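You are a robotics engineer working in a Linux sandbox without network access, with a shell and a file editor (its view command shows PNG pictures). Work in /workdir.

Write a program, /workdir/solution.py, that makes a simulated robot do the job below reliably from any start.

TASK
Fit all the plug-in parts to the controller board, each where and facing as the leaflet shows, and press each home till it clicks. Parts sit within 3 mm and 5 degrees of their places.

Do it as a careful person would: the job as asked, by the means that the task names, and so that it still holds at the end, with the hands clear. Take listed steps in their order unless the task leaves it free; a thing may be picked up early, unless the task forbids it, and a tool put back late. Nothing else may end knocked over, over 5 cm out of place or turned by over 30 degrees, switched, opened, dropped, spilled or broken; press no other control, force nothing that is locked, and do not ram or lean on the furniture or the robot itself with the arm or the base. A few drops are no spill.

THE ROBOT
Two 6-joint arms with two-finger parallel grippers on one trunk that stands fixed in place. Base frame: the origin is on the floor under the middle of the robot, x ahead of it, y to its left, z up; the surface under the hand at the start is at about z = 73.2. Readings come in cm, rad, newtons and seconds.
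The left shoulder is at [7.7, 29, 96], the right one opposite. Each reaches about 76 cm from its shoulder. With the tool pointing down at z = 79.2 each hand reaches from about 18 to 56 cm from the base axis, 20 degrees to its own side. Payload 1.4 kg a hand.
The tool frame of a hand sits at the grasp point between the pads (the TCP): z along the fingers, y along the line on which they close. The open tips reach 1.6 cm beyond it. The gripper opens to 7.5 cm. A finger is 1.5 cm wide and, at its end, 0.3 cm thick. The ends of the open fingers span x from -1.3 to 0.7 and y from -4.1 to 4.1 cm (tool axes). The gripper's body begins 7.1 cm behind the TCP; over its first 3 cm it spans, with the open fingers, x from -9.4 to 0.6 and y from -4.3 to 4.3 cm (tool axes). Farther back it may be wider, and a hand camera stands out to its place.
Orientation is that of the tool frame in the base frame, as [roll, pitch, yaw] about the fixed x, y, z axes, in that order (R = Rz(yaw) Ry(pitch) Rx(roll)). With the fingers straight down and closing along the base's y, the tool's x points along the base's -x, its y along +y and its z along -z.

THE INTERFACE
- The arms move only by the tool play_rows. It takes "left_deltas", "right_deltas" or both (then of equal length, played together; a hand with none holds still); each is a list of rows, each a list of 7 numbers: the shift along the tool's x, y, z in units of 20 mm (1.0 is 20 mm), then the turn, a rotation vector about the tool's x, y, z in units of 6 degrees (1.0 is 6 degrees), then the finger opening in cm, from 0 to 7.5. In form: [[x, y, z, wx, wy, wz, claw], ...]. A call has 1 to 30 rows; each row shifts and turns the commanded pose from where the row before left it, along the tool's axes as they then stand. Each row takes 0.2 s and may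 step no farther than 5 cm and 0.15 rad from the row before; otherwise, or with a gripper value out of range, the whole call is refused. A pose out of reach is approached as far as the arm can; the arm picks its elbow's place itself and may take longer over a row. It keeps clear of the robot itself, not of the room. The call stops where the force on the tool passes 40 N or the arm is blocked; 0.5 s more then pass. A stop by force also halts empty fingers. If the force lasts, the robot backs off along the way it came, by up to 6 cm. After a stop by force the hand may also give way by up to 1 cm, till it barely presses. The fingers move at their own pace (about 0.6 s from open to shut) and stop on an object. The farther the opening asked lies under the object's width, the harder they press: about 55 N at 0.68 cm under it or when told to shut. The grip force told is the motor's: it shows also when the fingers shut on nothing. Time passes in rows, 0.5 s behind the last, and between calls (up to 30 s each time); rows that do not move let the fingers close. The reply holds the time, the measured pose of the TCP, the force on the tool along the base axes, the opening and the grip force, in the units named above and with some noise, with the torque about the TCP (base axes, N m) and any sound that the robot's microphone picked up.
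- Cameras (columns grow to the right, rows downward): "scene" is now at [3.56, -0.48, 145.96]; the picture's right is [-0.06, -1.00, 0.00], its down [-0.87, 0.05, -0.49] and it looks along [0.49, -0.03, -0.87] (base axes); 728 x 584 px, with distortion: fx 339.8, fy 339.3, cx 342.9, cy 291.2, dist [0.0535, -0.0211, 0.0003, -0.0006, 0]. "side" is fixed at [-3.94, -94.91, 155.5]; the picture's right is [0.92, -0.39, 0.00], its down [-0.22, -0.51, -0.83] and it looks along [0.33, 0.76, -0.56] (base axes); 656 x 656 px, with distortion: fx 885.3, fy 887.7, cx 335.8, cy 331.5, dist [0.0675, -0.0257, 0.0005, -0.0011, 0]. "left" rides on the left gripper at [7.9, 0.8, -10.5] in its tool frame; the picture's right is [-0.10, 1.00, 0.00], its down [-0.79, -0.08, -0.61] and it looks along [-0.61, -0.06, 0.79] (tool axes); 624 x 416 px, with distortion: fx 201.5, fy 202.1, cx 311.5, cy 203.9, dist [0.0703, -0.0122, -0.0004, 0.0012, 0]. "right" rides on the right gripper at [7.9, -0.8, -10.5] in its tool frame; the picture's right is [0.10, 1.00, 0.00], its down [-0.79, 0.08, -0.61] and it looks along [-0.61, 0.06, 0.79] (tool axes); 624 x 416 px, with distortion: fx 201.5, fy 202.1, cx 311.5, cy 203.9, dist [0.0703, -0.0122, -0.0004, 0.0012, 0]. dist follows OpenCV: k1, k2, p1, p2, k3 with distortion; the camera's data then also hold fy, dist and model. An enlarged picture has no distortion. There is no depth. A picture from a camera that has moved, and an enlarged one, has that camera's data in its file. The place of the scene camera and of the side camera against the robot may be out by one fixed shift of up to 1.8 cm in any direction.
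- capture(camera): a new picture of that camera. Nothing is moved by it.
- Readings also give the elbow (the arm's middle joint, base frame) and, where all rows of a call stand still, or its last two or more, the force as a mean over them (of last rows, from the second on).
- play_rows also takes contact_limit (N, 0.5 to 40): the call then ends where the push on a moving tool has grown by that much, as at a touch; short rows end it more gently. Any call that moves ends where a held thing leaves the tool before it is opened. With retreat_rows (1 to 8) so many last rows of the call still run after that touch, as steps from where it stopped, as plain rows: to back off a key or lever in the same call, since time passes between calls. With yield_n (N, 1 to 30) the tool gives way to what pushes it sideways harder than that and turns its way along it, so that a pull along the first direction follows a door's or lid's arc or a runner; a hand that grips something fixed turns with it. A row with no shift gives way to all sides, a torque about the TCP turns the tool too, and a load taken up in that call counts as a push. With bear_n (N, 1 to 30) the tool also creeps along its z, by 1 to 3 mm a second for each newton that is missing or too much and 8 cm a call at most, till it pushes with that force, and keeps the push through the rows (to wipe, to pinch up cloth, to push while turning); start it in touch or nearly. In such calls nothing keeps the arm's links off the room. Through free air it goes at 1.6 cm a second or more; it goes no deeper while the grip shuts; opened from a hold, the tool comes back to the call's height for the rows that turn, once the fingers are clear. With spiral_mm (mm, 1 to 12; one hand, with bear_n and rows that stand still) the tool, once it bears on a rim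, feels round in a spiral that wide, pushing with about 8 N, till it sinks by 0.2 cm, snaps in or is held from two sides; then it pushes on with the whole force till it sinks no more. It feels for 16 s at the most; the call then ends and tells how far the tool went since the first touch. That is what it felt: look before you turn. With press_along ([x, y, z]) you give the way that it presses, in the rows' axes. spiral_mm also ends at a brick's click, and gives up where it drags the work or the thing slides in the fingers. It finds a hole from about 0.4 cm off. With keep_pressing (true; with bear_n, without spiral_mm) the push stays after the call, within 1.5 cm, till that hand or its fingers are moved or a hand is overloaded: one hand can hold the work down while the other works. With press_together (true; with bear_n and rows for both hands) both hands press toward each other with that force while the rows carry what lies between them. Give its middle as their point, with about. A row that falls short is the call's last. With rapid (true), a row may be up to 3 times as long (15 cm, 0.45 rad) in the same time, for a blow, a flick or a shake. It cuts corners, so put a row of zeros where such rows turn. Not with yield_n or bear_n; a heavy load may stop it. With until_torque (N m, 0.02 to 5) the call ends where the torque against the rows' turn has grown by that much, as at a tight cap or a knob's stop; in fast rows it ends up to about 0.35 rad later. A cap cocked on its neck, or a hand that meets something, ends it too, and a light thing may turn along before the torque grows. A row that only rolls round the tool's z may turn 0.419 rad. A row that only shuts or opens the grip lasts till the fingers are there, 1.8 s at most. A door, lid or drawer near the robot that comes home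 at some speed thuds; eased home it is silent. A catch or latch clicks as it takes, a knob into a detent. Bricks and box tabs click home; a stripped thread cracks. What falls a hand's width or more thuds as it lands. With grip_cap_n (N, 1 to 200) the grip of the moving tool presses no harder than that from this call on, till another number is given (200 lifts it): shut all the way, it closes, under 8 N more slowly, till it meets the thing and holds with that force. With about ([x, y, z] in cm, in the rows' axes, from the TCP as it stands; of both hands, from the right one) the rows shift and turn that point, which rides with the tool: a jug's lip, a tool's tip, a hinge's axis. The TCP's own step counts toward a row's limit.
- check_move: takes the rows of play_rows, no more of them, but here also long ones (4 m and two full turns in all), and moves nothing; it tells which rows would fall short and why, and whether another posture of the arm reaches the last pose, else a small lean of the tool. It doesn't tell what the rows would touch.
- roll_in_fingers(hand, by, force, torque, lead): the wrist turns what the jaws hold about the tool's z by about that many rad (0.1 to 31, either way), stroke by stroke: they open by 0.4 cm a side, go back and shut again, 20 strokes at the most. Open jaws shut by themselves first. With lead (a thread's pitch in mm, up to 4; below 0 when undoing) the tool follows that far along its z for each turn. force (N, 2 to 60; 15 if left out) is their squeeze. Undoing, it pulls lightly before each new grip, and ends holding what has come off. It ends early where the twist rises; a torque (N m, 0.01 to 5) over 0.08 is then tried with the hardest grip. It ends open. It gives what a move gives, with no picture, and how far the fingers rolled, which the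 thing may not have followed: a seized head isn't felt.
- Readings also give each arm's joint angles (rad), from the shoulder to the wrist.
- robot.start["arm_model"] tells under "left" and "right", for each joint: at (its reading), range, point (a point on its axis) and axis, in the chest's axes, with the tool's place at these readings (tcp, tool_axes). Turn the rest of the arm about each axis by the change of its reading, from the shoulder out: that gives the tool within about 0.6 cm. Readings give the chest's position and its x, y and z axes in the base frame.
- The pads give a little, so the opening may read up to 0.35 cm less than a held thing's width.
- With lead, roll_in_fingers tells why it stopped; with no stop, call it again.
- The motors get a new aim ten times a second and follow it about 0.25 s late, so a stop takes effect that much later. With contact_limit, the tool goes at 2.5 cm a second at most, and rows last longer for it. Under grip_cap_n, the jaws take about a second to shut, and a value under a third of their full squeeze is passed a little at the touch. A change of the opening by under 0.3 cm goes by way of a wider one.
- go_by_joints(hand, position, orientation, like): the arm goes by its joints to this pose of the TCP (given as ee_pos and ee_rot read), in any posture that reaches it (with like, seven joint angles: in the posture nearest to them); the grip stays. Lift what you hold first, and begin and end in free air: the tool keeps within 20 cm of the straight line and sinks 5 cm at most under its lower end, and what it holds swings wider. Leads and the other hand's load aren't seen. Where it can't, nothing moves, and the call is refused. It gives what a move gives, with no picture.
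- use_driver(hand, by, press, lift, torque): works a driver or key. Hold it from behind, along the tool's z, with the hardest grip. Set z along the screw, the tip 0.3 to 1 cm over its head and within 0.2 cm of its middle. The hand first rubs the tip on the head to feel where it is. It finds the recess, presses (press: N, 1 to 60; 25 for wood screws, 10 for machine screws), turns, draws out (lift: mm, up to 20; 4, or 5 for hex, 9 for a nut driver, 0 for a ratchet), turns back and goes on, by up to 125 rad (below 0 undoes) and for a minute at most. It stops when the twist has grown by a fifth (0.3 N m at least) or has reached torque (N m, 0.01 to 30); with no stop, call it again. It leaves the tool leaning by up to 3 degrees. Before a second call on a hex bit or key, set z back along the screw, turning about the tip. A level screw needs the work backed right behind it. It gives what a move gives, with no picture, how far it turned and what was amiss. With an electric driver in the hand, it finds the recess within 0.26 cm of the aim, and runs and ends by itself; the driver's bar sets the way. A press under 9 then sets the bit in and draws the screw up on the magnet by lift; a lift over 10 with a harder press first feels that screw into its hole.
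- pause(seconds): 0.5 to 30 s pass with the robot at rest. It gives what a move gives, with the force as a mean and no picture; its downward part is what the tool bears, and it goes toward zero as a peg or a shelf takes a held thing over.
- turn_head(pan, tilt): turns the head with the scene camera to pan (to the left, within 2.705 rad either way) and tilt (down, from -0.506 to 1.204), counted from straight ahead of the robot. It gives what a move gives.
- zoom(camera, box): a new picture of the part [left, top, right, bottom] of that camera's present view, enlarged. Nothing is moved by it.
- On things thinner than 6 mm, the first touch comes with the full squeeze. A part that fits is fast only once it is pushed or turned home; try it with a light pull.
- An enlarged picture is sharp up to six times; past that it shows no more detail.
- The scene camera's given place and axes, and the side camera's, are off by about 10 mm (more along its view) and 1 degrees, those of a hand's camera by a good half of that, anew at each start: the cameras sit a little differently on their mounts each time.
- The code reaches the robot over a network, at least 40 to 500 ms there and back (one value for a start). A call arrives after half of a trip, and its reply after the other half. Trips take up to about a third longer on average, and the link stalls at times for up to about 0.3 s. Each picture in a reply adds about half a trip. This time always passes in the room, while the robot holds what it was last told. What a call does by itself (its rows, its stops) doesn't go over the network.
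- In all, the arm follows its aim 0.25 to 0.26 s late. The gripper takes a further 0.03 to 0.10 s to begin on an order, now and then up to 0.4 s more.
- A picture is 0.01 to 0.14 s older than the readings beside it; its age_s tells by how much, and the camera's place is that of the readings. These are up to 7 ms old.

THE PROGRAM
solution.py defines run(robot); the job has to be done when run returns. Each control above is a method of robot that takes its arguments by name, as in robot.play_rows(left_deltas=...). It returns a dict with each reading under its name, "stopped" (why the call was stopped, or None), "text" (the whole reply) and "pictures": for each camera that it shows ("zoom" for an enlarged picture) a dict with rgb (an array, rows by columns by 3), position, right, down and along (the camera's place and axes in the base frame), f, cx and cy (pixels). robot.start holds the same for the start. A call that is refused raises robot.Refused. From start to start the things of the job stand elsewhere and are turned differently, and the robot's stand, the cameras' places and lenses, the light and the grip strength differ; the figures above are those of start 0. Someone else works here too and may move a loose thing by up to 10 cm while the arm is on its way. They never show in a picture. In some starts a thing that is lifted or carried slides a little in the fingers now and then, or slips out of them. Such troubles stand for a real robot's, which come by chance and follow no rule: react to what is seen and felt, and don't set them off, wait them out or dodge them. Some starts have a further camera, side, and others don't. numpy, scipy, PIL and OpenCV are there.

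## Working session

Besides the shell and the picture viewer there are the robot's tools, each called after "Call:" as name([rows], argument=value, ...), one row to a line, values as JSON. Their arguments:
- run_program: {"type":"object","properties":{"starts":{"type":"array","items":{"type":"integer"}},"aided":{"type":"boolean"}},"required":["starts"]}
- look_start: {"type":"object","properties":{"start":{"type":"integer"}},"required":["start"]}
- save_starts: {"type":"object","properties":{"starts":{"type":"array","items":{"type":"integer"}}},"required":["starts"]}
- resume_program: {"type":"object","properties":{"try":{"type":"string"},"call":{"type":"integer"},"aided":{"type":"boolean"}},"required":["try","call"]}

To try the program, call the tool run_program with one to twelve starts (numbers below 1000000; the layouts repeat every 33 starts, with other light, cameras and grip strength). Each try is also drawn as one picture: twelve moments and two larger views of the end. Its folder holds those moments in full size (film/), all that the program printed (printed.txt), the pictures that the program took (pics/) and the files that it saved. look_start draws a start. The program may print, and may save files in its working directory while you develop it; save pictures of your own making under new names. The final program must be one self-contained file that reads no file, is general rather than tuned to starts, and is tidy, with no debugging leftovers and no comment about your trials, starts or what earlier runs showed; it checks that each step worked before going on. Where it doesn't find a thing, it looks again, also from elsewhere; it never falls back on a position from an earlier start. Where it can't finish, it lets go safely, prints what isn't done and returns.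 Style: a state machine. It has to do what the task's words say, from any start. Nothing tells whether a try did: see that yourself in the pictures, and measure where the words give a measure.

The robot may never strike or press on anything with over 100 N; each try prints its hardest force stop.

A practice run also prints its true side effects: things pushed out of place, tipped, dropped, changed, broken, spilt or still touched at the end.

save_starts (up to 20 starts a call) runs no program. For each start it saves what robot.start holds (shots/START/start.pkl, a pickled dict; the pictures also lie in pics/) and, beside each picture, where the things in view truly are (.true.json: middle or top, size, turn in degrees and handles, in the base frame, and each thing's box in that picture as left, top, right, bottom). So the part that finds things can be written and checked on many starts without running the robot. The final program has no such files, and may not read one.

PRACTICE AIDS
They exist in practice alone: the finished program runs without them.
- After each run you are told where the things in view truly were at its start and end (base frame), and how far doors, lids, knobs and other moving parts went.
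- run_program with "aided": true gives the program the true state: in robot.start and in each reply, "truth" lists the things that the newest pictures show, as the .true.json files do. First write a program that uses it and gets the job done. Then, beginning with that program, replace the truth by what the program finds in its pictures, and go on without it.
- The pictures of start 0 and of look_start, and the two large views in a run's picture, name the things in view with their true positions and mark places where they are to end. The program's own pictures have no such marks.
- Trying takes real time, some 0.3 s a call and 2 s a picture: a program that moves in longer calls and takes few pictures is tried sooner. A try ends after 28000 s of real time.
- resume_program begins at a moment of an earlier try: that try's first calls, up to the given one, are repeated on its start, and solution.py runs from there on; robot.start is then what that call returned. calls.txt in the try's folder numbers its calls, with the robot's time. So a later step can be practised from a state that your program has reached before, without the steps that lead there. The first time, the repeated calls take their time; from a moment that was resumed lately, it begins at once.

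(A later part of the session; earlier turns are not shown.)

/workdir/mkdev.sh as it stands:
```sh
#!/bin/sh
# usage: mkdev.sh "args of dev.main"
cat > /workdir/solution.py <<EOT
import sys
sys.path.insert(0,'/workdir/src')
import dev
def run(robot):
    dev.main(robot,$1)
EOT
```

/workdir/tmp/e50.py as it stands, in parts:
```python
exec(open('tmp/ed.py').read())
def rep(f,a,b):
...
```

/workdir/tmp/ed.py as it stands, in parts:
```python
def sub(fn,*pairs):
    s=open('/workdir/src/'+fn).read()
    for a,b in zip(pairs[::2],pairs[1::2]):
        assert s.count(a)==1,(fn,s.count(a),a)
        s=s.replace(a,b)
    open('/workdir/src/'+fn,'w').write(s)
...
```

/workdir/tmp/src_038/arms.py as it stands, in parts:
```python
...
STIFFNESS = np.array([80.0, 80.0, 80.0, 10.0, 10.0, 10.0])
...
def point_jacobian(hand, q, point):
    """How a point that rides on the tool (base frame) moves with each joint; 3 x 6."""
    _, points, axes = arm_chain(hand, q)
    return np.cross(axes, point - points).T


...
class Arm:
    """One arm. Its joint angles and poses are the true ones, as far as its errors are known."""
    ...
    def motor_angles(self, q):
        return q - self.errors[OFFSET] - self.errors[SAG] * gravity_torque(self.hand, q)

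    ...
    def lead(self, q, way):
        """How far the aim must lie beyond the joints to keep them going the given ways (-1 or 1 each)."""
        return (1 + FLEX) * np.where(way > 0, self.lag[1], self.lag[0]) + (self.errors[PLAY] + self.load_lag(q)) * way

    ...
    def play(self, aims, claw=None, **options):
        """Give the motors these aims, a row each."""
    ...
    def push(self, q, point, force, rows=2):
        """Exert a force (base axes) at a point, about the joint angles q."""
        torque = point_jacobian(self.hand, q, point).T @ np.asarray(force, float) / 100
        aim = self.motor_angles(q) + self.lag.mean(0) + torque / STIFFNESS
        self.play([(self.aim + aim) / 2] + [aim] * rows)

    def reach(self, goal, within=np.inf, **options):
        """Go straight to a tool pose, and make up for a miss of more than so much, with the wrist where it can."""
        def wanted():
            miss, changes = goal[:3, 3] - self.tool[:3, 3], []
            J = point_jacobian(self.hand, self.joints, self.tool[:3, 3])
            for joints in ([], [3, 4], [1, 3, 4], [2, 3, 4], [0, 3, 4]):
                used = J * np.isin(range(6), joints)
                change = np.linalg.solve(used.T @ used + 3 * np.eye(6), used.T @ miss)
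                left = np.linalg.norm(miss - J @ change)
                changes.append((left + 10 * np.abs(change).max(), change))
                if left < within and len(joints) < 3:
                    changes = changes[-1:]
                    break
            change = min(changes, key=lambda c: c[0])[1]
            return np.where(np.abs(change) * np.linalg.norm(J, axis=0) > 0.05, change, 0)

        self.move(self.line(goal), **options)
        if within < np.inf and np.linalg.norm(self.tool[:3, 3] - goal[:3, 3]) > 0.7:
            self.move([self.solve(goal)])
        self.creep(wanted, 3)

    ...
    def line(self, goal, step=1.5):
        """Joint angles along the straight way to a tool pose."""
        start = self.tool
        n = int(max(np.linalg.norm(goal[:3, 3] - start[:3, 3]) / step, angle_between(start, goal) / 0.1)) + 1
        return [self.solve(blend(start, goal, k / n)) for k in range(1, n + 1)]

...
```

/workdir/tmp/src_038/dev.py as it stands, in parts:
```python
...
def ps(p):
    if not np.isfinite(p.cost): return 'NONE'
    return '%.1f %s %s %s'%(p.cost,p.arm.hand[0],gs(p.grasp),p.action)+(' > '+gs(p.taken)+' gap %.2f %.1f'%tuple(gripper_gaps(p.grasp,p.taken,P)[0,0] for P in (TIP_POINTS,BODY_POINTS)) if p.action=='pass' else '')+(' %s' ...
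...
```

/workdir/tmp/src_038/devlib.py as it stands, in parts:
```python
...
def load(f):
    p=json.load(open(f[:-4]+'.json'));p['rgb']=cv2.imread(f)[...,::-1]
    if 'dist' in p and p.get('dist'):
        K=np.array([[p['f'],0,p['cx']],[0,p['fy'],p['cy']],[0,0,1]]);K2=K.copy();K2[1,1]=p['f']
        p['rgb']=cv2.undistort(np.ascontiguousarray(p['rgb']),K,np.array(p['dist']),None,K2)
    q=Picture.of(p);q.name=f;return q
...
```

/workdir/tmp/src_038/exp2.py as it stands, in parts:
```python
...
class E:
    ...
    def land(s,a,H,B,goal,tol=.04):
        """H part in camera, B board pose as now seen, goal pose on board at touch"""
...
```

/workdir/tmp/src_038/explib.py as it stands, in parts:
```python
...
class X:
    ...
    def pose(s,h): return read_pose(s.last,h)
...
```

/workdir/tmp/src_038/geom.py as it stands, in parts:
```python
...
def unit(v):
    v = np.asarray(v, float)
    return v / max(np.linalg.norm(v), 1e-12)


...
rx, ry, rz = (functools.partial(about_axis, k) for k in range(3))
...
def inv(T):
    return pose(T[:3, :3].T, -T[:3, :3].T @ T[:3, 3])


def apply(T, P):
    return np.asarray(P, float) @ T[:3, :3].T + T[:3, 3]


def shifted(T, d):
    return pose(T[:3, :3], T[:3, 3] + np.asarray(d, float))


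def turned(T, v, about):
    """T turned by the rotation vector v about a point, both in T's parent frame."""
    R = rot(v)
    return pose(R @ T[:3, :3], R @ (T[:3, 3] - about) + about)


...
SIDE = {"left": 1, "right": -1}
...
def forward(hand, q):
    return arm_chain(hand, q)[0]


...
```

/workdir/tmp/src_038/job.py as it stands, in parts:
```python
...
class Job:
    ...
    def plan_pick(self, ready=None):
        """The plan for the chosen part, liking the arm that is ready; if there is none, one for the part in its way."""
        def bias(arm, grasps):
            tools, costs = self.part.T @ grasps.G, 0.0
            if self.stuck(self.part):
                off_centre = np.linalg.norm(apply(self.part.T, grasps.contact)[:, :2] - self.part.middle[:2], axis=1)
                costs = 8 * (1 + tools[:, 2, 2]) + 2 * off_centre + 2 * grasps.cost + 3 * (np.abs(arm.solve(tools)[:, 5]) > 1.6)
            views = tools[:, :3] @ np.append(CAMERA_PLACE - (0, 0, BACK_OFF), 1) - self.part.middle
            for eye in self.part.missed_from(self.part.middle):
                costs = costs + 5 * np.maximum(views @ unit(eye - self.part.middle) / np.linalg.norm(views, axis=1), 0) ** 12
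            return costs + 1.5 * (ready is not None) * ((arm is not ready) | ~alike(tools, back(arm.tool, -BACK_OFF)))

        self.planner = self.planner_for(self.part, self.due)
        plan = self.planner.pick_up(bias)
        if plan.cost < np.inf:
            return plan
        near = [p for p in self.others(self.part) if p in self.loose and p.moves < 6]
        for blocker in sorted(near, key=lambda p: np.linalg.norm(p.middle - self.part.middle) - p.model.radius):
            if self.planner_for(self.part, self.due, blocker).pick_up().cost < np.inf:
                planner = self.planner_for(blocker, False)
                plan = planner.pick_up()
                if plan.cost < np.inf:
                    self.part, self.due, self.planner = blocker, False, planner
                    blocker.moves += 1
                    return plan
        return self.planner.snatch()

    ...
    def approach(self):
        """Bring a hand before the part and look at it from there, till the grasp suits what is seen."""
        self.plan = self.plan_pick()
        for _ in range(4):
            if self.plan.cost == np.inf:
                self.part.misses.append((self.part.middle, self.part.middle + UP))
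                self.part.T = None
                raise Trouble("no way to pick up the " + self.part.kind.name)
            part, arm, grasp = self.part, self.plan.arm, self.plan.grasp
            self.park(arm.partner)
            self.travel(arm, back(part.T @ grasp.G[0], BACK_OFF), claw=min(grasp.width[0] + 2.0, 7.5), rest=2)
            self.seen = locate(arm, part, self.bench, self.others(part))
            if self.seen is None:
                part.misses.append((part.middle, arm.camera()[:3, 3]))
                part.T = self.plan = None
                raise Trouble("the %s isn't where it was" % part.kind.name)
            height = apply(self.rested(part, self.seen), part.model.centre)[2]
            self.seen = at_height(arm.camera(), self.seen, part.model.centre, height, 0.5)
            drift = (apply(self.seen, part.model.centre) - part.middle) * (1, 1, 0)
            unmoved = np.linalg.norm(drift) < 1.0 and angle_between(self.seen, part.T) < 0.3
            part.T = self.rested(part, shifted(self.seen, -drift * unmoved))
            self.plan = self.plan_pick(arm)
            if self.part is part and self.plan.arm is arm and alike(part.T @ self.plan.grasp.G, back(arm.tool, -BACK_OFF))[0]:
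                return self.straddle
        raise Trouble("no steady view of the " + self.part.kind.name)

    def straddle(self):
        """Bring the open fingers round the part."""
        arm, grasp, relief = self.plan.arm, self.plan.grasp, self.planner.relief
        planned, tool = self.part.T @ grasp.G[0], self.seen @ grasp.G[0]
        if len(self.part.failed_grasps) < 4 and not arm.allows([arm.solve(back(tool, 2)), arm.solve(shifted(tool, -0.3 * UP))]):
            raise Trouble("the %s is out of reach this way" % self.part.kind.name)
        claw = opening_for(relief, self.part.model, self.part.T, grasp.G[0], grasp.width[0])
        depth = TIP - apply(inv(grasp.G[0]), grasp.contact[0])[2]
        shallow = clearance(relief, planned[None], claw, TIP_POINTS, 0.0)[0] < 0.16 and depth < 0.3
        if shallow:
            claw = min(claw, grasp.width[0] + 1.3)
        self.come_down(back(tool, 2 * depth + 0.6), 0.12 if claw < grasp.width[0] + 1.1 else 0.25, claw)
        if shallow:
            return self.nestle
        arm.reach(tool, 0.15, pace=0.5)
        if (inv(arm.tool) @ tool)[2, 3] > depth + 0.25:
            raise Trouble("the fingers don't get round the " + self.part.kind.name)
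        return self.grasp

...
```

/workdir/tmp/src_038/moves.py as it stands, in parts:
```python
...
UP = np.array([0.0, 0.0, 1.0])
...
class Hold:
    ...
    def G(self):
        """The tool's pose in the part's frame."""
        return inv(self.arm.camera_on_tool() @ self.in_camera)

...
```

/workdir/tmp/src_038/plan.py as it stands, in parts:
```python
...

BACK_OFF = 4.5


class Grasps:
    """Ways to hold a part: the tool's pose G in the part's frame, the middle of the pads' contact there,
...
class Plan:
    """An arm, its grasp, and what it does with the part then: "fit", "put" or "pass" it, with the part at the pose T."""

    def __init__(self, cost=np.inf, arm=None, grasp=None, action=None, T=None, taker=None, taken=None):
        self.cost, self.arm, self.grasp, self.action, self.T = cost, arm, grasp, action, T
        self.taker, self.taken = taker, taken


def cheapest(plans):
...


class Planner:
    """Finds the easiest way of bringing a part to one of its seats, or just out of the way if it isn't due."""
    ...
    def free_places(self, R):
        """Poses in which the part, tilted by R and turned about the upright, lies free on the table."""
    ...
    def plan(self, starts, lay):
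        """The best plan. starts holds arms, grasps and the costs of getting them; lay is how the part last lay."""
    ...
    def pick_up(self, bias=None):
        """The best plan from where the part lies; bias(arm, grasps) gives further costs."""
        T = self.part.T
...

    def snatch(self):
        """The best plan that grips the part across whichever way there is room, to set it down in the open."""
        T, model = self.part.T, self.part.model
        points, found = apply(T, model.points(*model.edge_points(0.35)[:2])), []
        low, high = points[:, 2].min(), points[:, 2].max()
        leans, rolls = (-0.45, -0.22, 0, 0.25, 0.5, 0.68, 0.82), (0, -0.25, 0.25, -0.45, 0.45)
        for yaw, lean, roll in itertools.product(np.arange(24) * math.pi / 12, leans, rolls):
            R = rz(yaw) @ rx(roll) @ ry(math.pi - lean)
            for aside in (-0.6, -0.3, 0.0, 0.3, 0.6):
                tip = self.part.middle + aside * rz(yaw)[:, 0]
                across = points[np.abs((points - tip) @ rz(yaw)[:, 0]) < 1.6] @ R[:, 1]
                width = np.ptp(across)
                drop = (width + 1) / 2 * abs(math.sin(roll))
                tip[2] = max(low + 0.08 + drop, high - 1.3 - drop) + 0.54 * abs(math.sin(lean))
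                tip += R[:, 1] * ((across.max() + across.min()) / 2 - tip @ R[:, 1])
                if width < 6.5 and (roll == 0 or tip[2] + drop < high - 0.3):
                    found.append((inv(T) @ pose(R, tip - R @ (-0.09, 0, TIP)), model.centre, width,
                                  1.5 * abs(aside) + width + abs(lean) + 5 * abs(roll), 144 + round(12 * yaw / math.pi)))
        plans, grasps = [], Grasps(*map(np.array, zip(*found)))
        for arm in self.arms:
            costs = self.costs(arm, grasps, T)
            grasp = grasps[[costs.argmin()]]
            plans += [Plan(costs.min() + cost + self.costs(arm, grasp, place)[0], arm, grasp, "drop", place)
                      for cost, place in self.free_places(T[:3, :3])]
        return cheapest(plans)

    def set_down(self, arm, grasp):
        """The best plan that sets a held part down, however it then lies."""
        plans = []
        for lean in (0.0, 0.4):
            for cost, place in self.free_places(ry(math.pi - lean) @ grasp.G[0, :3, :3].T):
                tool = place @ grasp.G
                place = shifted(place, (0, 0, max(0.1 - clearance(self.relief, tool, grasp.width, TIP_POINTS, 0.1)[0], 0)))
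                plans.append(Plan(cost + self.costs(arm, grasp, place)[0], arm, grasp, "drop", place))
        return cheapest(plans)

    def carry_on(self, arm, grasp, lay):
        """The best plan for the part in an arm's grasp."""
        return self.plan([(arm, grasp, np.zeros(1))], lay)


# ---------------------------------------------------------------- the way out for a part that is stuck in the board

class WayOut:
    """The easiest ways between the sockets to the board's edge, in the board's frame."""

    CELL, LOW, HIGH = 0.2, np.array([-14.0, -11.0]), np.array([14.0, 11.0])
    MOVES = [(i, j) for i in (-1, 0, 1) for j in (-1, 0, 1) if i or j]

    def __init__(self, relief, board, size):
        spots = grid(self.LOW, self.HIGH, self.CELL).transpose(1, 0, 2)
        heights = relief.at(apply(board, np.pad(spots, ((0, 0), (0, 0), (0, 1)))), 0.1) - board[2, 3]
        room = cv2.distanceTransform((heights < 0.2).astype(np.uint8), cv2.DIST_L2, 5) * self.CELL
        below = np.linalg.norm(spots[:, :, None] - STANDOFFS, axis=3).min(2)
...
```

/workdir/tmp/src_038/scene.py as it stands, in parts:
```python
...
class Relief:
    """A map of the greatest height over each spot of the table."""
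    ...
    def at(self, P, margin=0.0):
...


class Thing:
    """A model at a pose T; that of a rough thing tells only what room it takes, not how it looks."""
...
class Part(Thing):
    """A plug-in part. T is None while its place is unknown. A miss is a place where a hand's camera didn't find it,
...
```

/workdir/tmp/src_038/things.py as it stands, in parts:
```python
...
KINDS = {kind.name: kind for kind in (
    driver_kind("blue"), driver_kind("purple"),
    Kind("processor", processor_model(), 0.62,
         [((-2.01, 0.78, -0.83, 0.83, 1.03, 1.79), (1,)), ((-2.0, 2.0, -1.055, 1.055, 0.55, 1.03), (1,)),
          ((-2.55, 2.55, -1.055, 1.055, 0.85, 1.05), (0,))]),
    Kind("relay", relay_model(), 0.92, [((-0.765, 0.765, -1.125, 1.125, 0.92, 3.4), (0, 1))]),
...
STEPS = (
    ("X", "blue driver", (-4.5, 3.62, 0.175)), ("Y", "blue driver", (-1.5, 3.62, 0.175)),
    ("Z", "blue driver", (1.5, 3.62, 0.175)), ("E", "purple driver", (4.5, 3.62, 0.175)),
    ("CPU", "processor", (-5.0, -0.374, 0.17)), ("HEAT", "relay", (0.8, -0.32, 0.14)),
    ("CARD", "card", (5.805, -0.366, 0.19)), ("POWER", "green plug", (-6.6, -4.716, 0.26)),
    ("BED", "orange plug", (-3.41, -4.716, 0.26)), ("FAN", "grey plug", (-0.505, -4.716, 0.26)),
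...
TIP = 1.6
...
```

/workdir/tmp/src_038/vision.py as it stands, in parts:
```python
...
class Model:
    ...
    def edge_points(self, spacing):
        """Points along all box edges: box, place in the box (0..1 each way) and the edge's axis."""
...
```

View /workdir/tmp/m.jpg

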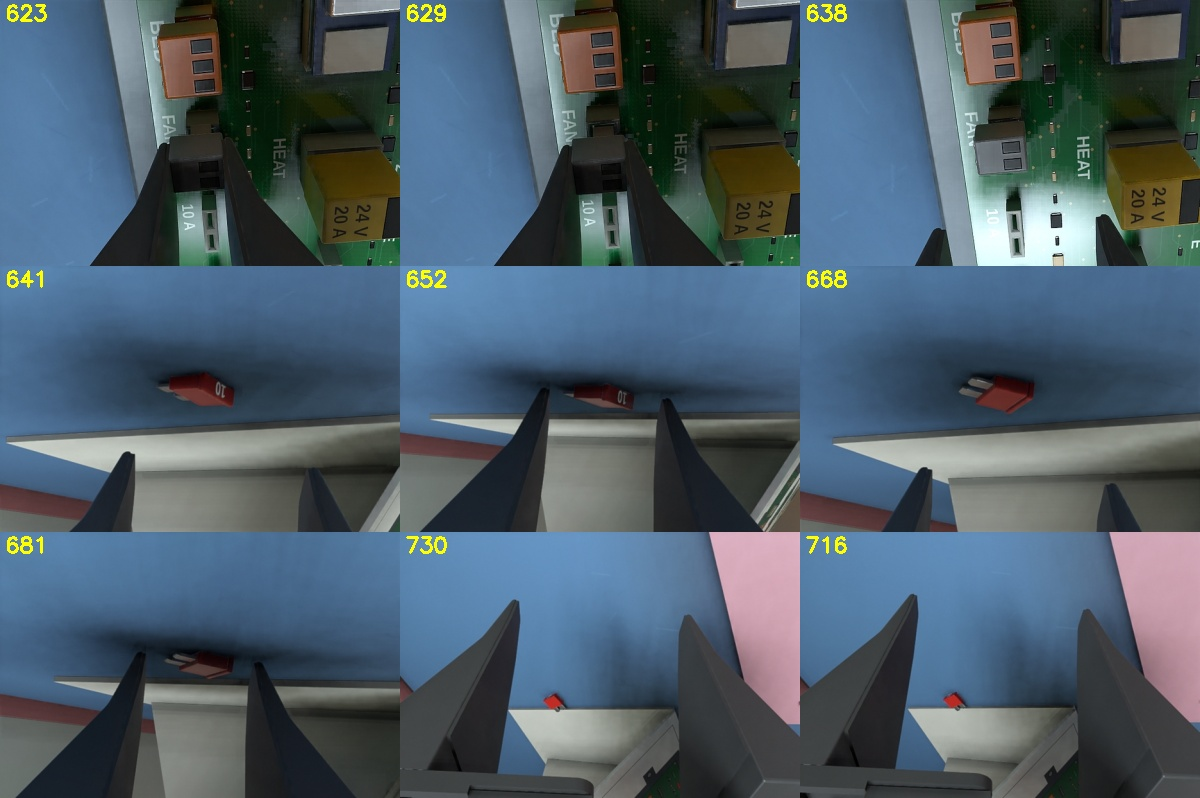

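```bash
cd /workdir; cat src/scene.py; cat ls.sh lg.sh
```

```text
from arms import *

# ---------------------------------------------------------------- the bench as the head's camera shows it

TABLE_GUESS = 73.2
SURVEY_F = 1650.0


def stitch(tiles):
    """One picture from enlarged pictures that share a camera pose."""
    spans = np.array([[-t.c / t.f, (t.size - 1 - t.c) / t.f] for t in tiles]) * SURVEY_F
    centre = -np.floor(spans[:, 0].min(0))
    width, height = (np.ceil(spans[:, 1].max(0)) + centre + 1).astype(int)
    rgb = np.zeros((height, width, 3), np.uint8)
    for t in tiles:
        s = SURVEY_F / t.f
        M = np.column_stack([s * np.eye(2), centre - s * t.c])
        seen = cv2.warpAffine(np.ones(t.rgb.shape[:2], np.uint8), M, (width, height), flags=cv2.INTER_NEAREST) > 0
        rgb[seen] = cv2.warpAffine(t.rgb, M, (width, height), flags=cv2.INTER_CUBIC, borderMode=cv2.BORDER_REPLICATE)[seen]
    return Picture(rgb, SURVEY_F, *centre, tiles[0].T)


def from_above(picture, camera, z, low, high, cell):
    """The picture laid onto the level plane z: rows go along the base's x, columns along its y."""
    x, y = np.meshgrid(*(np.arange(a, b, cell) + cell / 2 for a, b in zip(low, high)), indexing="ij")
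    return picture.sample(picture.project(apply(inv(camera), np.stack([x, y, np.full_like(x, z)], -1))))


def find_board(picture):
    """The board's fitted pose in the camera's frame."""
    low, cell, z = np.array([15.0, -45.0]), 0.3, TABLE_GUESS + BOARD_HEIGHT
    rgb = from_above(picture, picture.T, z, low, (70, 45), cell)
    green = ((rgb[..., 1] > 1.6 * rgb[..., 0]) & (rgb[..., 1] > 1.25 * rgb[..., 2])).astype(np.float32)
    x, y = np.meshgrid(*[np.arange(-45, 46) * cell] * 2, indexing="ij")
    found = []
    for yaw in np.radians(np.arange(-180, 0, 4)):
        beyond = np.maximum(np.abs(x * math.cos(yaw) + y * math.sin(yaw)) - 9, np.abs(y * math.cos(yaw) - x * math.sin(yaw)) - 6.1)
        shape = np.where(beyond < -1.2, 0.4, np.where(beyond < 0, 1.0, -1.0 * (beyond < 1.5)))
        score = cv2.filter2D(green, -1, shape.astype(np.float32), borderType=cv2.BORDER_CONSTANT)
        found.append((score.max(), yaw, low + cell * (np.array(np.unravel_index(score.argmax(), score.shape)) + 0.5)))
    _, yaw, middle = max(found, key=lambda f: f[0])
    tries = [find_near(BOARD, picture, inv(picture.T) @ pose(rz(yaw + turn), (*middle, z)), 24, (-0.04, 0, 0.04),
                       information(0.03, 2.0), 4.0) for turn in (0, math.pi)]
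    return max(tries, key=lambda f: f.support)


def white_gains(picture, C):
    """The colour gains that bring the board's white parts to their usual shade; None if too few are in view."""
    uv = grid(np.zeros(2), picture.size, 3).reshape(-1, 2)
    uv = uv[within(picture, BOARD, C, uv)]
    rays = picture.rays(uv)
    depth, hit, face = BOARD.cast(C, rays)
    white = (hit >= 0) & (BOARD.material[hit] == MATERIAL_INDEX["white"]) & (face == 5)
    white[white] = ~picture.hidden(rays[white] * depth[white, None])
    if white.sum() < 40:
        return None
    u, v = uv[white].astype(int).T
    rgb = picture.rgb[v, u].astype(float)
    level = rgb.sum(1)
    return 200 / np.median(rgb[(level >= np.percentile(level, 55)) & (level <= np.percentile(level, 90))], axis=0)


def grid(low, high, step):
    return np.stack(np.meshgrid(*(np.arange(a, b, step) for a, b in zip(low, high))), -1)


def within(picture, model, C, uv):
    corners = picture.project(apply(C, model.outline))
    return np.all((uv >= corners.min(0)) & (uv <= corners.max(0)), axis=-1)


class Relief:
    """A map of the greatest height over each spot of the table."""

    LOW, SHAPE, CELL = np.array([5.0, -68.0]), (820, 1360), 0.1

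    def __init__(self, heights):
        self.heights, self.grown = heights, {}

    def with_things(self, things):
        heights = self.heights.copy()
        for thing in things:
            window, tops = thing.tops()
            np.maximum(heights[window], tops, out=heights[window])
        return Relief(heights)

    def heights_at(self, x, y, margin=0.0):
        """The greatest height within a margin of each spot."""
        if margin not in self.grown:
            n = 2 * round(margin / self.CELL) + 1
            self.grown[margin] = cv2.dilate(self.heights, cv2.getStructuringElement(cv2.MORPH_ELLIPSE, (n, n))).ravel()
        rows, columns = (np.clip((v - float(low)) / self.CELL, 0, n - 1).astype(np.int32)
                         for v, low, n in zip((x, y), self.LOW, self.SHAPE))
        return self.grown[margin][rows * self.SHAPE[1] + columns]

    def at(self, P, margin=0.0):
        return self.heights_at(P[..., 0], P[..., 1], margin)


class Thing:
    """A model at a pose T; that of a rough thing tells only what room it takes, not how it looks."""

    def __init__(self, model, T, rough=False):
        self.model, self.T, self.rough, self.mapped = model, T, rough, (None,)

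    @property
    def middle(self):
        return apply(self.T, self.model.centre)

    def tops(self):
        """The window of the relief map that the thing covers, and its heights there."""
        if self.mapped[0] is not self.T:
            cells = (apply(self.T, self.model.outline)[:, :2] - Relief.LOW) / Relief.CELL
            low, high = (np.clip(c, 0, Relief.SHAPE).astype(int) for c in (cells.min(0), cells.max(0) + 1))
            spots = Relief.LOW + (grid(low, high, 1).transpose(1, 0, 2) + 0.5) * Relief.CELL
            eye = self.middle + (0, 0, 500)
            rays = np.concatenate([(spots - eye[:2]) / 500, -np.ones(spots.shape[:2] + (1,))], -1)
            depth = self.model.depths(shifted(self.T, -eye), rays.reshape(-1, 3)).reshape(spots.shape[:2])
            self.mapped = self.T, np.s_[low[0]:high[0], low[1]:high[1]], (eye[2] - depth).astype(np.float32)
        return self.mapped[1:]


class Part(Thing):
    """A plug-in part. T is None while its place is unknown. A miss is a place where a hand's camera didn't find it,
    and that camera's place; after as many as its patience allows, that place is left out of searches.
    A failed grasp is an arm and a family of grasps; a pass that was tried is two families."""

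    def __init__(self, kind):
        super().__init__(kind.model, None)
        self.kind, self.score, self.moves, self.patience = kind, 0.0, 0, 2
        self.misses, self.failed_grasps, self.passes = [], [], []

    def missed_from(self, place):
        return [eye for spot, eye in self.misses if np.linalg.norm(spot - place) < 1.5]


class Bench:
    """What stands still: the table, the board, and the foams, trays and leaflets around it."""

    FOAM_HEIGHT, CLUTTER_HEIGHT, LEAFLET_LEAN, CELL = 1.5, 3.0, 0.32, 0.2

    def __init__(self, picture, camera, board):
        self.board, self.table = Thing(BOARD, board), board[2, 3] - BOARD_HEIGHT
        self.view = picture, camera
        r, g, b = np.moveaxis(self.from_above(self.FOAM_HEIGHT), 2, 0)
        self.foams = self.blocks((r > 1.22 * g) & (r < 1.7 * g) & (b > g) & (r > 120), "pink", 100, self.FOAM_HEIGHT)
        self.others = (self.blocks((r > 2.2 * g) & (r > 2.2 * b) & (g < 1.4 * b), "red", 25, self.CLUTTER_HEIGHT) +
                       self.blocks((g > 2.2 * b) & (r > g) & (r < 1.45 * g), "yellow", 17, self.CLUTTER_HEIGHT) +
                       self.leaflets())
        self.things = [self.board] + self.foams + self.others
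        self.relief = Relief(np.full(Relief.SHAPE, self.table, np.float32)).with_things(self.things)

    def in_foam(self, point):
        return any(np.all(np.abs(apply(inv(foam.T), point)[:2]) < foam.model.high[:2]) for foam in self.foams)

    def from_above(self, height):
        high = Relief.LOW + np.array(Relief.SHAPE) * Relief.CELL
        return from_above(*self.view, self.table + height, Relief.LOW, high, self.CELL)

    def regions(self, mask, least_area):
        """The corners (base frame) of the hulls around a mask's large regions."""
        mask = cv2.morphologyEx(mask.astype(np.uint8), cv2.MORPH_OPEN, np.ones((3, 3)))
        outlines = cv2.findContours(mask, cv2.RETR_EXTERNAL, cv2.CHAIN_APPROX_SIMPLE)[0]
        return [Relief.LOW + (cv2.approxPolyDP(cv2.convexHull(c), 1.0, True)[:, 0, ::-1] + 0.5) * self.CELL
                for c in outlines if cv2.contourArea(c) * self.CELL ** 2 > least_area]

    def blocks(self, mask, material, least_area, height):
        found = []
        for corners in self.regions(mask, least_area):
            middle, size, turn = cv2.minAreaRect(corners.astype(np.float32))
            if middle[0] > self.board.T[0, 3] - 18 and max(size) < 30:
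                model = Model([box(0, 0, size[0] + self.CELL, size[1] + self.CELL, 0, height, material)])
                found.append(Thing(model, pose(rz(math.radians(turn)), (*middle, self.table)), material != "pink"))
        return found

    def leaflets(self):
        rgb = self.from_above(0)
        found = []
        for corners in self.regions((rgb.min(2) > 110) & (np.ptp(rgb, axis=2) < 0.13 * rgb.max(2)), 60):
            edges = [(a, b) for a, b in zip(corners, np.roll(corners, 1, axis=0))
                     if abs(b[1] - a[1]) > 1.5 * abs(b[0] - a[0]) and self.board.T[0, 3] < (a[0] + b[0]) / 2 < corners[:, 0].mean()]
            if edges:
                a, b = sorted(max(edges, key=lambda e: abs(e[1][1] - e[0][1])), key=lambda p: -p[1])
                T = pose(rz(math.atan2(b[1] - a[1], b[0] - a[0])), (*a, self.table))
                along, behind = ((corners - a) @ T[:2, :2]).T
                along = along[np.abs(behind) < 1.0]
                model = Model([(along.min() - 0.2, along.max() + 0.2, -0.3, 1.1, 0, 29, "white")])
                found.append(Thing(model, T @ pose(rx(-self.LEAFLET_LEAN)), True))
        return found
#!/bin/sh
# short log
/workdir/lg.sh $1 $2 $3 | grep -v 'creep\|reach \| board \|push\|check every\|HEARD snap\|\] lift\|\] grasp\|\] decide\|\] inspect\|\] find_parts\|\] look_around\|\] recover\|\] straddle\|\] hand_over\|\] set_on\|\] verify' | sed 's/  */ /g; s/ r[0-9]*\]/]/'
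#!/bin/sh
# lg.sh RUN from to
f=$(ls /workdir/runs/$1*/dev.txt 2>/dev/null || ls /workdir/runs/$1*/printed.txt)
awk -v a=${2:-0} -v b=${3:-99999} '/^\[[0-9]+ t/{n=substr($1,2)+0} n>=a&&n<=b' $f | sed "s/,* *\"[a-z]* joints allow a turn about the tool's z of\": \[[^]]*\]//; s/out of reach, approached as far as the arm can//" | grep -v 'extra {}' | grep -v ' choose' | cut -c1-${4:-170}
```

```bash
cd /workdir; ./mkdev.sh "skip=set(range(13))-{10},clear=False,limit=260"; (nohup sh -c 'while true; do echo $(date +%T) $(free -m | awk "/Mem/{print \$3}") $(ps -eo rss --sort=-rss | sed -n 2,4p | tr "\n" " "); sleep 60; done' > tmp/mem.log 2>&1 &); sleep 1; cat tmp/mem.log
```

```text
07:13:10 349 22368 15120 5236
```

Call:
run_program(starts=[86])

```text
start 86: the program ran to its end; ended at 274 s after 119 calls; force stops 0; side effects: none; picture: runs/039_start86/film.png
truly, at the start (base frame, cm): stepper driver middle [57.2, 34.1, 74.3], turned 86.0 degrees; stepper driver middle [36.1, 16.2, 74.3], turned 89.0 degrees; stepper driver middle [39.4, -3.4, 75.3], turned -155.0 degrees; stepper driver middle [47.1, 17.6, 74.3], turned 84.0 degrees; processor module middle [28.2, 10.9, 74.1], turned -171.0 degrees; relay middle [68.0, 34.6, 74.9], turned -25.0 degrees; memory card middle [49.8, 33.0, 75.0], turned -90.0 degrees; terminal plug middle [56.6, -19.3, 74.2], turned 166.0 degrees; terminal plug middle [55.1, 8.7, 74.2], turned 8.0 degrees; terminal plug middle [53.3, -8.3, 74.2], turned -86.0 degrees; flat fuse middle [64.8, -17.4, 73.4], turned -87.0 degrees; flat fuse middle [34.5, -29.2, 73.4], turned -87.0 degrees; fan bridge middle [28.6, -15.3, 75.2], turned 64.0 degrees; nozzle pack middle [42.5, 49.5, 74.1], turned -170.0 degrees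; controller board leaflet middle [68.1, 8.3, 86.5], turned -91.0 degrees; scrap tray middle [45.5, -46.0, 74.6], turned -90.0 degrees
truly, at the end (base frame, cm): stepper driver middle [57.2, 34.1, 74.3], turned 86.0 degrees; stepper driver middle [36.1, 16.2, 74.3], turned 89.0 degrees; stepper driver middle [39.4, -3.4, 75.3], turned -155.0 degrees; stepper driver middle [53.7, 16.2, 74.3], turned 78.0 degrees; processor module middle [28.2, 10.9, 74.1], turned -171.0 degrees; relay middle [68.0, 34.6, 74.9], turned -25.0 degrees; memory card middle [49.8, 33.0, 75.0], turned -90.0 degrees; terminal plug middle [56.6, -19.3, 74.2], turned 166.0 degrees; terminal plug middle [55.1, 8.7, 74.2], turned 8.0 degrees; terminal plug middle [53.3, -8.3, 74.2], turned -86.0 degrees; flat fuse middle [65.9, -16.6, 73.4], turned -109.0 degrees; flat fuse middle [34.5, -29.2, 73.4], turned -87.0 degrees; fan bridge middle [28.6, -15.3, 75.2], turned 64.0 degrees; nozzle pack middle [42.5, 49.5, 74.1], turned -170.0 degrees; scrap tray middle [45.5, -46.0, 74.6], turned -90.0 degrees; teal spares box lid flap middle [42.0, 61.0, 73.3], turned to 0.0 degrees (shut 90.0, open 0.0)
truly, parts that move: teal spares box lid flap turns from 90 (shut) to 0 (open) degrees: 0 at the start, 0 to 0 on the way, 0 at the end; teal spares box right lid wing turns from 90 (shut) to 0 (open) degrees: 0 at the start, 0 to 0 on the way, 0 at the end
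real 267 cpu 104 sim 270 calls 119 mem 434 fitted 0 ['41:fingers missed red fuse', '53:no way to pick up red fuse', '62:no way to pick up red fuse', '110:no way to pick up red fuse']
```

```bash
cd /workdir; ./lg.sh 039_start86 18 56 | grep -v extra; cat > tmp/q1.py <<'EOF'
import sys;sys.path.insert(0,'/workdir/src')
from devlib import *
from job import *
L=pickle.load(open(glob.glob('/workdir/runs/039_start86')[0]+'/log.pkl','rb'));b=L['bench']
for t in b.things: print(t.T[:3,3].round(1),t.model.low.round(1),t.model.high.round(1),apply(t.T,t.model.outline)[:, :2].min(0).round(1),apply(t.T,t.model.outline)[:, :2].max(0).round(1))
h=np.clip((b.relief.heights-b.table)*40,0,255).astype(np.uint8)
im=cv2.applyColorMap(h,cv2.COLORMAP_JET)[::-1,::-1].copy()
e=L['log'][-1]
for e in L['log']:
    if e['kind']: break
for k,T in e['others']+[(e['kind'],e['T'])]:
    c=(apply(T,KINDS[k].model.corners)[:,:2]-Relief.LOW)*10
    cv2.polylines(im,[cv2.convexHull(np.column_stack([1360-c[:,1],820-c[:,0]]).astype(np.int32))],True,(255,255,255))
print(e['T'].round(2))
cv2.imwrite('tmp/m.jpg',im[50:750,200:1200])
EOF
python tmp/q1.py
```

```text
[29 t66 r48] find_parts 
    blue driver [56.5 33.5 74.5] tilt 1 yaw 85 score 1.36
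    blue driver [35.3 16.  74.5] tilt 1 yaw 89 score 1.14
    blue driver [38.1 -3.9 75.5] tilt 0 yaw 24 score 0.81
    purple driver [46.3 17.1 74.5] tilt 0 yaw 83 score 1.26
    processor [27.4 10.8 74.3] tilt 1 yaw -172 score 1.56
    relay [67.3 33.8 75.1] tilt 0 yaw -27 score 1.62
    card [49.1 32.4 75.3] tilt 1 yaw -91 score 1.32
    green plug [ 55.3 -19.9  74.4] tilt 0 yaw 166 score 1.51
    orange plug [54.2  8.1 74.4] tilt 0 yaw 7 score 1.49
    grey plug [52.2 -8.8 74.4] tilt 0 yaw -88 score 1.53
    red fuse [ 63.5 -18.   73.6] tilt 87 yaw -88 score 1.57
    green fuse [ 33.2 -29.6  73.6] tilt 88 yaw -88 score 1.86
    bridge [ 27.5 -15.5  75.4] tilt 1 yaw 63 score 1.33
[29 t66 r60] approach red fuse
   plan 9.4 r ?+30- tip[-0.07, 0.26, 1.07] drop [28. 18. 74.]
   #31 locate 1.17 [-0.   0.6 -0. ] [ 0.23 -0.17 -0.19]
   plan 9.4 r ?+30- tip[-0.07, 0.26, 1.07] drop [28. 18. 74.]
[31 t85 r70] straddle red fuse
   #32 check every row is in reach
   reach 3 calls [-0.13 -0.07  0.07]
[35 t92 r74] nestle red fuse
   creep True 1
   #39 near 0.64 dz -0.11
      tip [-0.18  0.22  0.95] slid [-0.02 -0.04  0.01]
[40 t98 r77] grasp red fuse
   #41 shut 0.00 35.3
TROUBLE the fingers missed the red fuse
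[41 t101 r79] recover red fuse
[44 t110 r83] look_around red fuse
[53 t111 r92] find_parts red fuse
[53 t111 r100] approach red fuse
   plan NONE
TROUBLE no way to pick up the red fuse
[53 t111 r101] recover red fuse
[53 t111 r101] look_around red fuse
[41.6  3.6 75.4] [-12.8  -7.6  -2.1] [12.8  7.2  1.3] [33.8 -9.3] [48.9 16.4]
[43.4 28.6 73.4] [-8.9 -8.3  0. ] [8.9 8.3 1.5] [35.  19.6] [51.8 37.6]
[ 42.8 -21.4  73.4] [-8.8 -8.2  0. ] [8.8 8.2 1.5] [ 34.6 -30.2] [ 51.  -12.6]
[ 44.2 -46.9  73.4] [-5.  -6.5  0. ] [5.  6.5 3. ] [ 39.2 -53.4] [ 49.2 -40.4]
[41.9 48.8 73.4] [-3.2 -2.3  0. ] [3.2 2.3 3. ] [38.4 46.1] [45.3 51.4]
[58.7 28.9 73.4] [-0.2 -0.3  0. ] [42.4  1.1 29. ] [ 57.  -13.8] [68.9 29.1]
[ 56.5 -46.5  73.4] [-0.4 -0.3  0. ] [21.6  1.1 29. ] [ 56.  -68.2] [ 66.7 -46.1]
[[  0.04   0.05  -1.    64.41]
 [ -1.     0.    -0.04 -18.01]
 [  0.     1.     0.05  73.51]
 [  0.     0.     0.     1.  ]]
```

View /workdir/tmp/m.jpg

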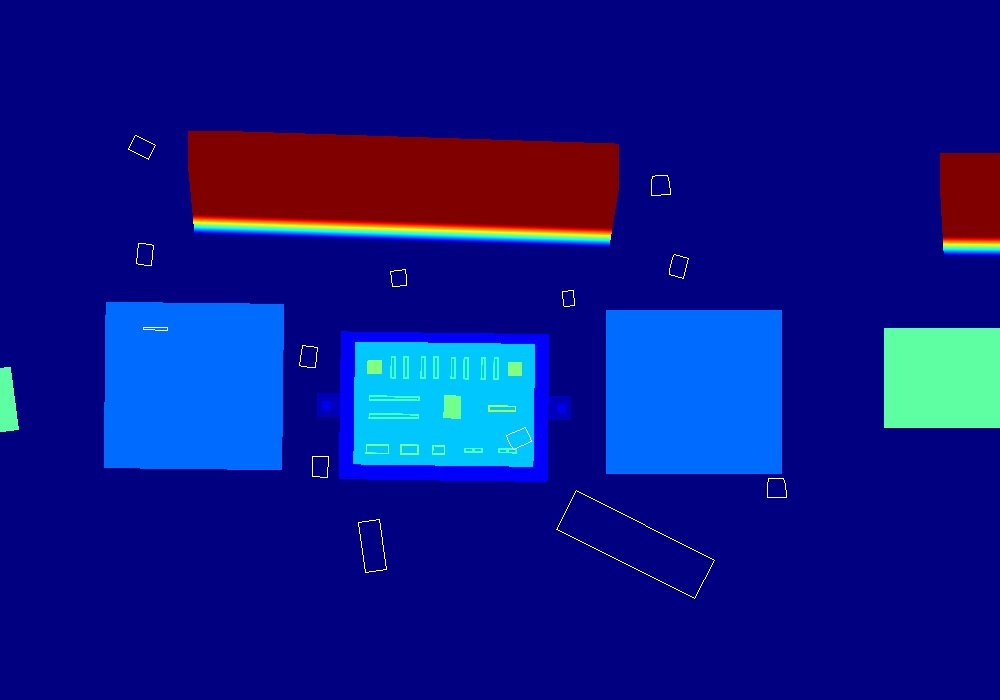

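```bash
cd /workdir; cat > tmp/e51.py <<'EOF'
exec(open('tmp/ed.py').read())
sub('arms.py','''    def reach(self, goal, within=np.inf, **options):''','''    def slide(self, shift, point, force):
        """Shift the tool while a point that rides on it (tool axes) exerts a force (base axes)."""
        path = self.line(shifted(self.tool, shift), 0.4)
        way, aims = np.sign(path[-1] - self.joints), []
        for q in path + path[-1:]:
            torque = point_jacobian(self.hand, q, apply(forward(self.hand, q), point)).T @ force / 100
            aims.append(self.motor_angles(q) + self.lead(q, way) + torque / STIFFNESS)
        self.play(aims)

    def reach(self, goal, within=np.inf, **options):''')
sub('plan.py','''BACK_OFF = 4.5
''','''BACK_OFF = 4.5
LEANS, ROLLS = (-0.45, -0.22, 0, 0.25, 0.5, 0.68, 0.82), (0, -0.25, 0.25, -0.45, 0.45)
''','''        leans, rolls = (-0.45, -0.22, 0, 0.25, 0.5, 0.68, 0.82), (0, -0.25, 0.25, -0.45, 0.45)
        for yaw, lean, roll in itertools.product(np.arange(24) * math.pi / 12, leans, rolls):''',
'''        for yaw, lean, roll in itertools.product(np.arange(24) * math.pi / 12, LEANS, ROLLS):''',
'''            plans += [Plan(costs.min() + cost + self.costs(arm, grasp, place)[0], arm, grasp, "drop", place)
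                      for cost, place in self.free_places(T[:3, :3])]
        return cheapest(plans)
''','''            plans += [Plan(costs.min() + cost + self.costs(arm, grasp, place)[0], arm, grasp, "drop", place)
                      for cost, place in self.free_places(T[:3, :3])]
        return cheapest(plans)

    def drag(self):
        """The best plan that presses the shut fingers on the part and slides it over the table to where it can be gripped."""
        T, model = self.part.T, self.part.model
        points, ways, found = apply(T, model.points(*model.edge_points(0.5)[:2])), [], []
        for length, heading in itertools.product((3, 6, 9, 12), np.arange(16) * math.pi / 8):
            way = length * rz(heading)[:, 0]
            swept = points + np.linspace(1.0 / length, 1, length)[:, None, None] * way
            if points[:, 2].min() < self.bench.table + 0.3 and self.relief.at(swept, 0.3).max() < self.bench.table + 0.1:
                onward = min(self.costs(arm, self.grasps, shifted(T, way), caution=1.0).min() for arm in self.arms)
                ways.append((onward + 0.1 * length + (self.relief.at(swept[-1], 1.5).max() > self.bench.table + 0.1), way))
        top = np.append(apply(T, np.reshape(self.part.kind.grips[0][0], (3, 2)).mean(1))[:2], points[:, 2].max())
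        for yaw, lean, roll in itertools.product(np.arange(24) * math.pi / 12, LEANS, ROLLS):
            R = rz(yaw) @ rx(roll) @ ry(math.pi - lean)
            lowest = np.array((-0.09, 0, TIP)) - (0.54, 0.3, 0) * np.sign(R[2].round(2))
            found.append((inv(T) @ pose(R, top - R @ lowest), apply(inv(T), top), 0.0, abs(lean) + abs(roll), 192 + round(12 * yaw / math.pi)))
        plans, grasps = [], Grasps(*map(np.array, zip(*found)))
        for arm, (cost, way) in itertools.product(self.arms, sorted(ways, key=lambda w: w[0])[:6]):
            costs = np.max([self.costs(arm, grasps, shifted(T, share * way), caution=1.0) for share in (0, 0.33, 0.67, 1)], axis=0)
            plans.append(Plan(cost + costs.min(), arm, grasps[[costs.argmin()]], "drag", shifted(T, way)))
        return cheapest(plans)

    def free_up(self):
        """The best plan for a part that has no good grasp where it lies. A flat one is better slid than snatched."""
        snatch, drag = self.snatch(), self.drag()
        drag.cost += -4.0 if self.part.kind.thin else 6.0
        return cheapest([snatch, drag])
''','''    """An arm, its grasp, and what it does with the part then: "fit", "put" or "pass" it, with the part at the pose T."""''',
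'''    """An arm, its grasp, and what it does with the part: "fit", "put", "drop", "drag" or "pass" it, at or to the pose T."""''')
sub('job.py','return self.planner.snatch()','return self.planner.free_up()',
'''                return self.straddle
''','''                return self.drag if self.plan.action == "drag" else self.straddle
''','''    def straddle(self):''','''    def drag(self):
        """Press the shut fingers on the part and slide it into the open. The next approach sees where it has got to."""
        part, arm, grasp = self.part, self.plan.arm, self.plan.grasp
        tool, way = self.seen @ grasp.G[0], (self.plan.T - part.T)[:3, 3]
        point = apply(inv(grasp.G[0]), grasp.contact[0])
        arm.reach(shifted(tool, 0.8 * UP), 0.15, claw=0.2)
        land(arm, pose(None, point), tool @ pose(None, point), 1.0)
        start = apply(arm.tool, point)
        arm.slide(way, point, 3 * unit(way) - 6 * UP)
        part.T = shifted(part.T, (apply(arm.tool, point) - start) * (1, 1, 0))
        arm.push(arm.joints, apply(arm.tool, point), 0 * UP, 1)
        arm.reach(shifted(arm.tool, 3 * UP), pace=0.6, rest=0)
        self.tries[self.step] += 1
        return self.choose

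    def straddle(self):''')
EOF
python tmp/e51.py; cat > tmp/q2.py <<'EOF'
import sys;sys.path.insert(0,'/workdir/src')
from devlib import *
from job import *
import dev,time
L=pickle.load(open(glob.glob('/workdir/runs/039_start86')[0]+'/log.pkl','rb'));b=L['bench']
class R: start=pickle.load(open('shots/20/start.pkl','rb'))
arms=[Arm(R,h) for h in SIDE];arms[0].partner,arms[1].partner=arms[::-1]
for a,e in zip(arms,L['errors']): a.errors=e
for e in L['log']:
    if e['kind']: break
for d,yaw in (((0,0,0),0),((1.1,.8,0),-.4),((3,2,0),0.4),((5.4,3,0),1.8)):
  for keep in (1,0):
    p=Part(KINDS[e['kind']]);p.T=e['T'];p.T=shifted(turned(p.T,UP*yaw,p.middle),d)
    others=[Thing(KINDS[k].model,T) for k,T in e['others'] if keep or 'plug' not in k]
    P=Planner(arms,b,p,others,[b.board.T@pose(None,STEPS[10][2])],True)
    t=time.time();a=P.drag();t1=time.time()-t
    print(d,keep,'%.1fs'%t1,dev.ps(P.pick_up()),'|',dev.ps(P.snatch()),'|',dev.ps(a) if a.arm is None or not np.isfinite(a.cost) else '%.1f %s'%(a.cost,a.arm.hand),None if a.arm is None else ((a.T-p.T)[:3,3],(p.T@a.grasp.G[0])[:3,2]))
EOF
sed -i "s/'xyz?'\[/'xyz?d'[/" src/dev.py; python tmp/q2.py
```

```text
(0, 0, 0) 1 0.8s NONE | 9.4 r ?+30- tip[-0.07, 0.26, 1.07] drop [28. 18. 74.] | 2.8 right (array([-2.12, -2.12,  0.  ]), array([ 0.42,  0.11, -0.9 ]))
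(0, 0, 0) 0 0.8s NONE | 9.4 r ?+30- tip[-0.07, 0.26, 1.07] drop [28. 18. 74.] | 2.6 right (array([-5.54, -2.3 ,  0.  ]), array([ 0.42,  0.11, -0.9 ]))
(1.1, 0.8, 0) 1 0.7s NONE | NONE | 2.9 right (array([-6.36, -6.36,  0.  ]), array([ 0.42,  0.11, -0.9 ]))
(1.1, 0.8, 0) 0 0.8s NONE | NONE | 2.8 right (array([-8.31, -3.44,  0.  ]), array([ 0.42,  0.11, -0.9 ]))
(3, 2, 0) 1 0.7s NONE | NONE | 4.5 right (array([-8.49, -8.49,  0.  ]), array([ 0.52,  0.49, -0.7 ]))
(3, 2, 0) 0 0.8s NONE | NONE | 4.5 right (array([-8.49, -8.49,  0.  ]), array([ 0.52,  0.49, -0.7 ]))
(5.4, 3, 0) 1 0.5s NONE | NONE | NONE (array([3., 0., 0.]), array([-0.43,  0.  , -0.9 ]))
(5.4, 3, 0) 0 0.5s NONE | NONE | 16.6 right (array([-11.09,  -4.59,   0.  ]), array([ 0.52,  0.49, -0.7 ]))
```

```bash
cd /workdir; ./mkdev.sh "skip=set(range(13))-{10},clear=False,limit=330"
```

```text
(no output)
```

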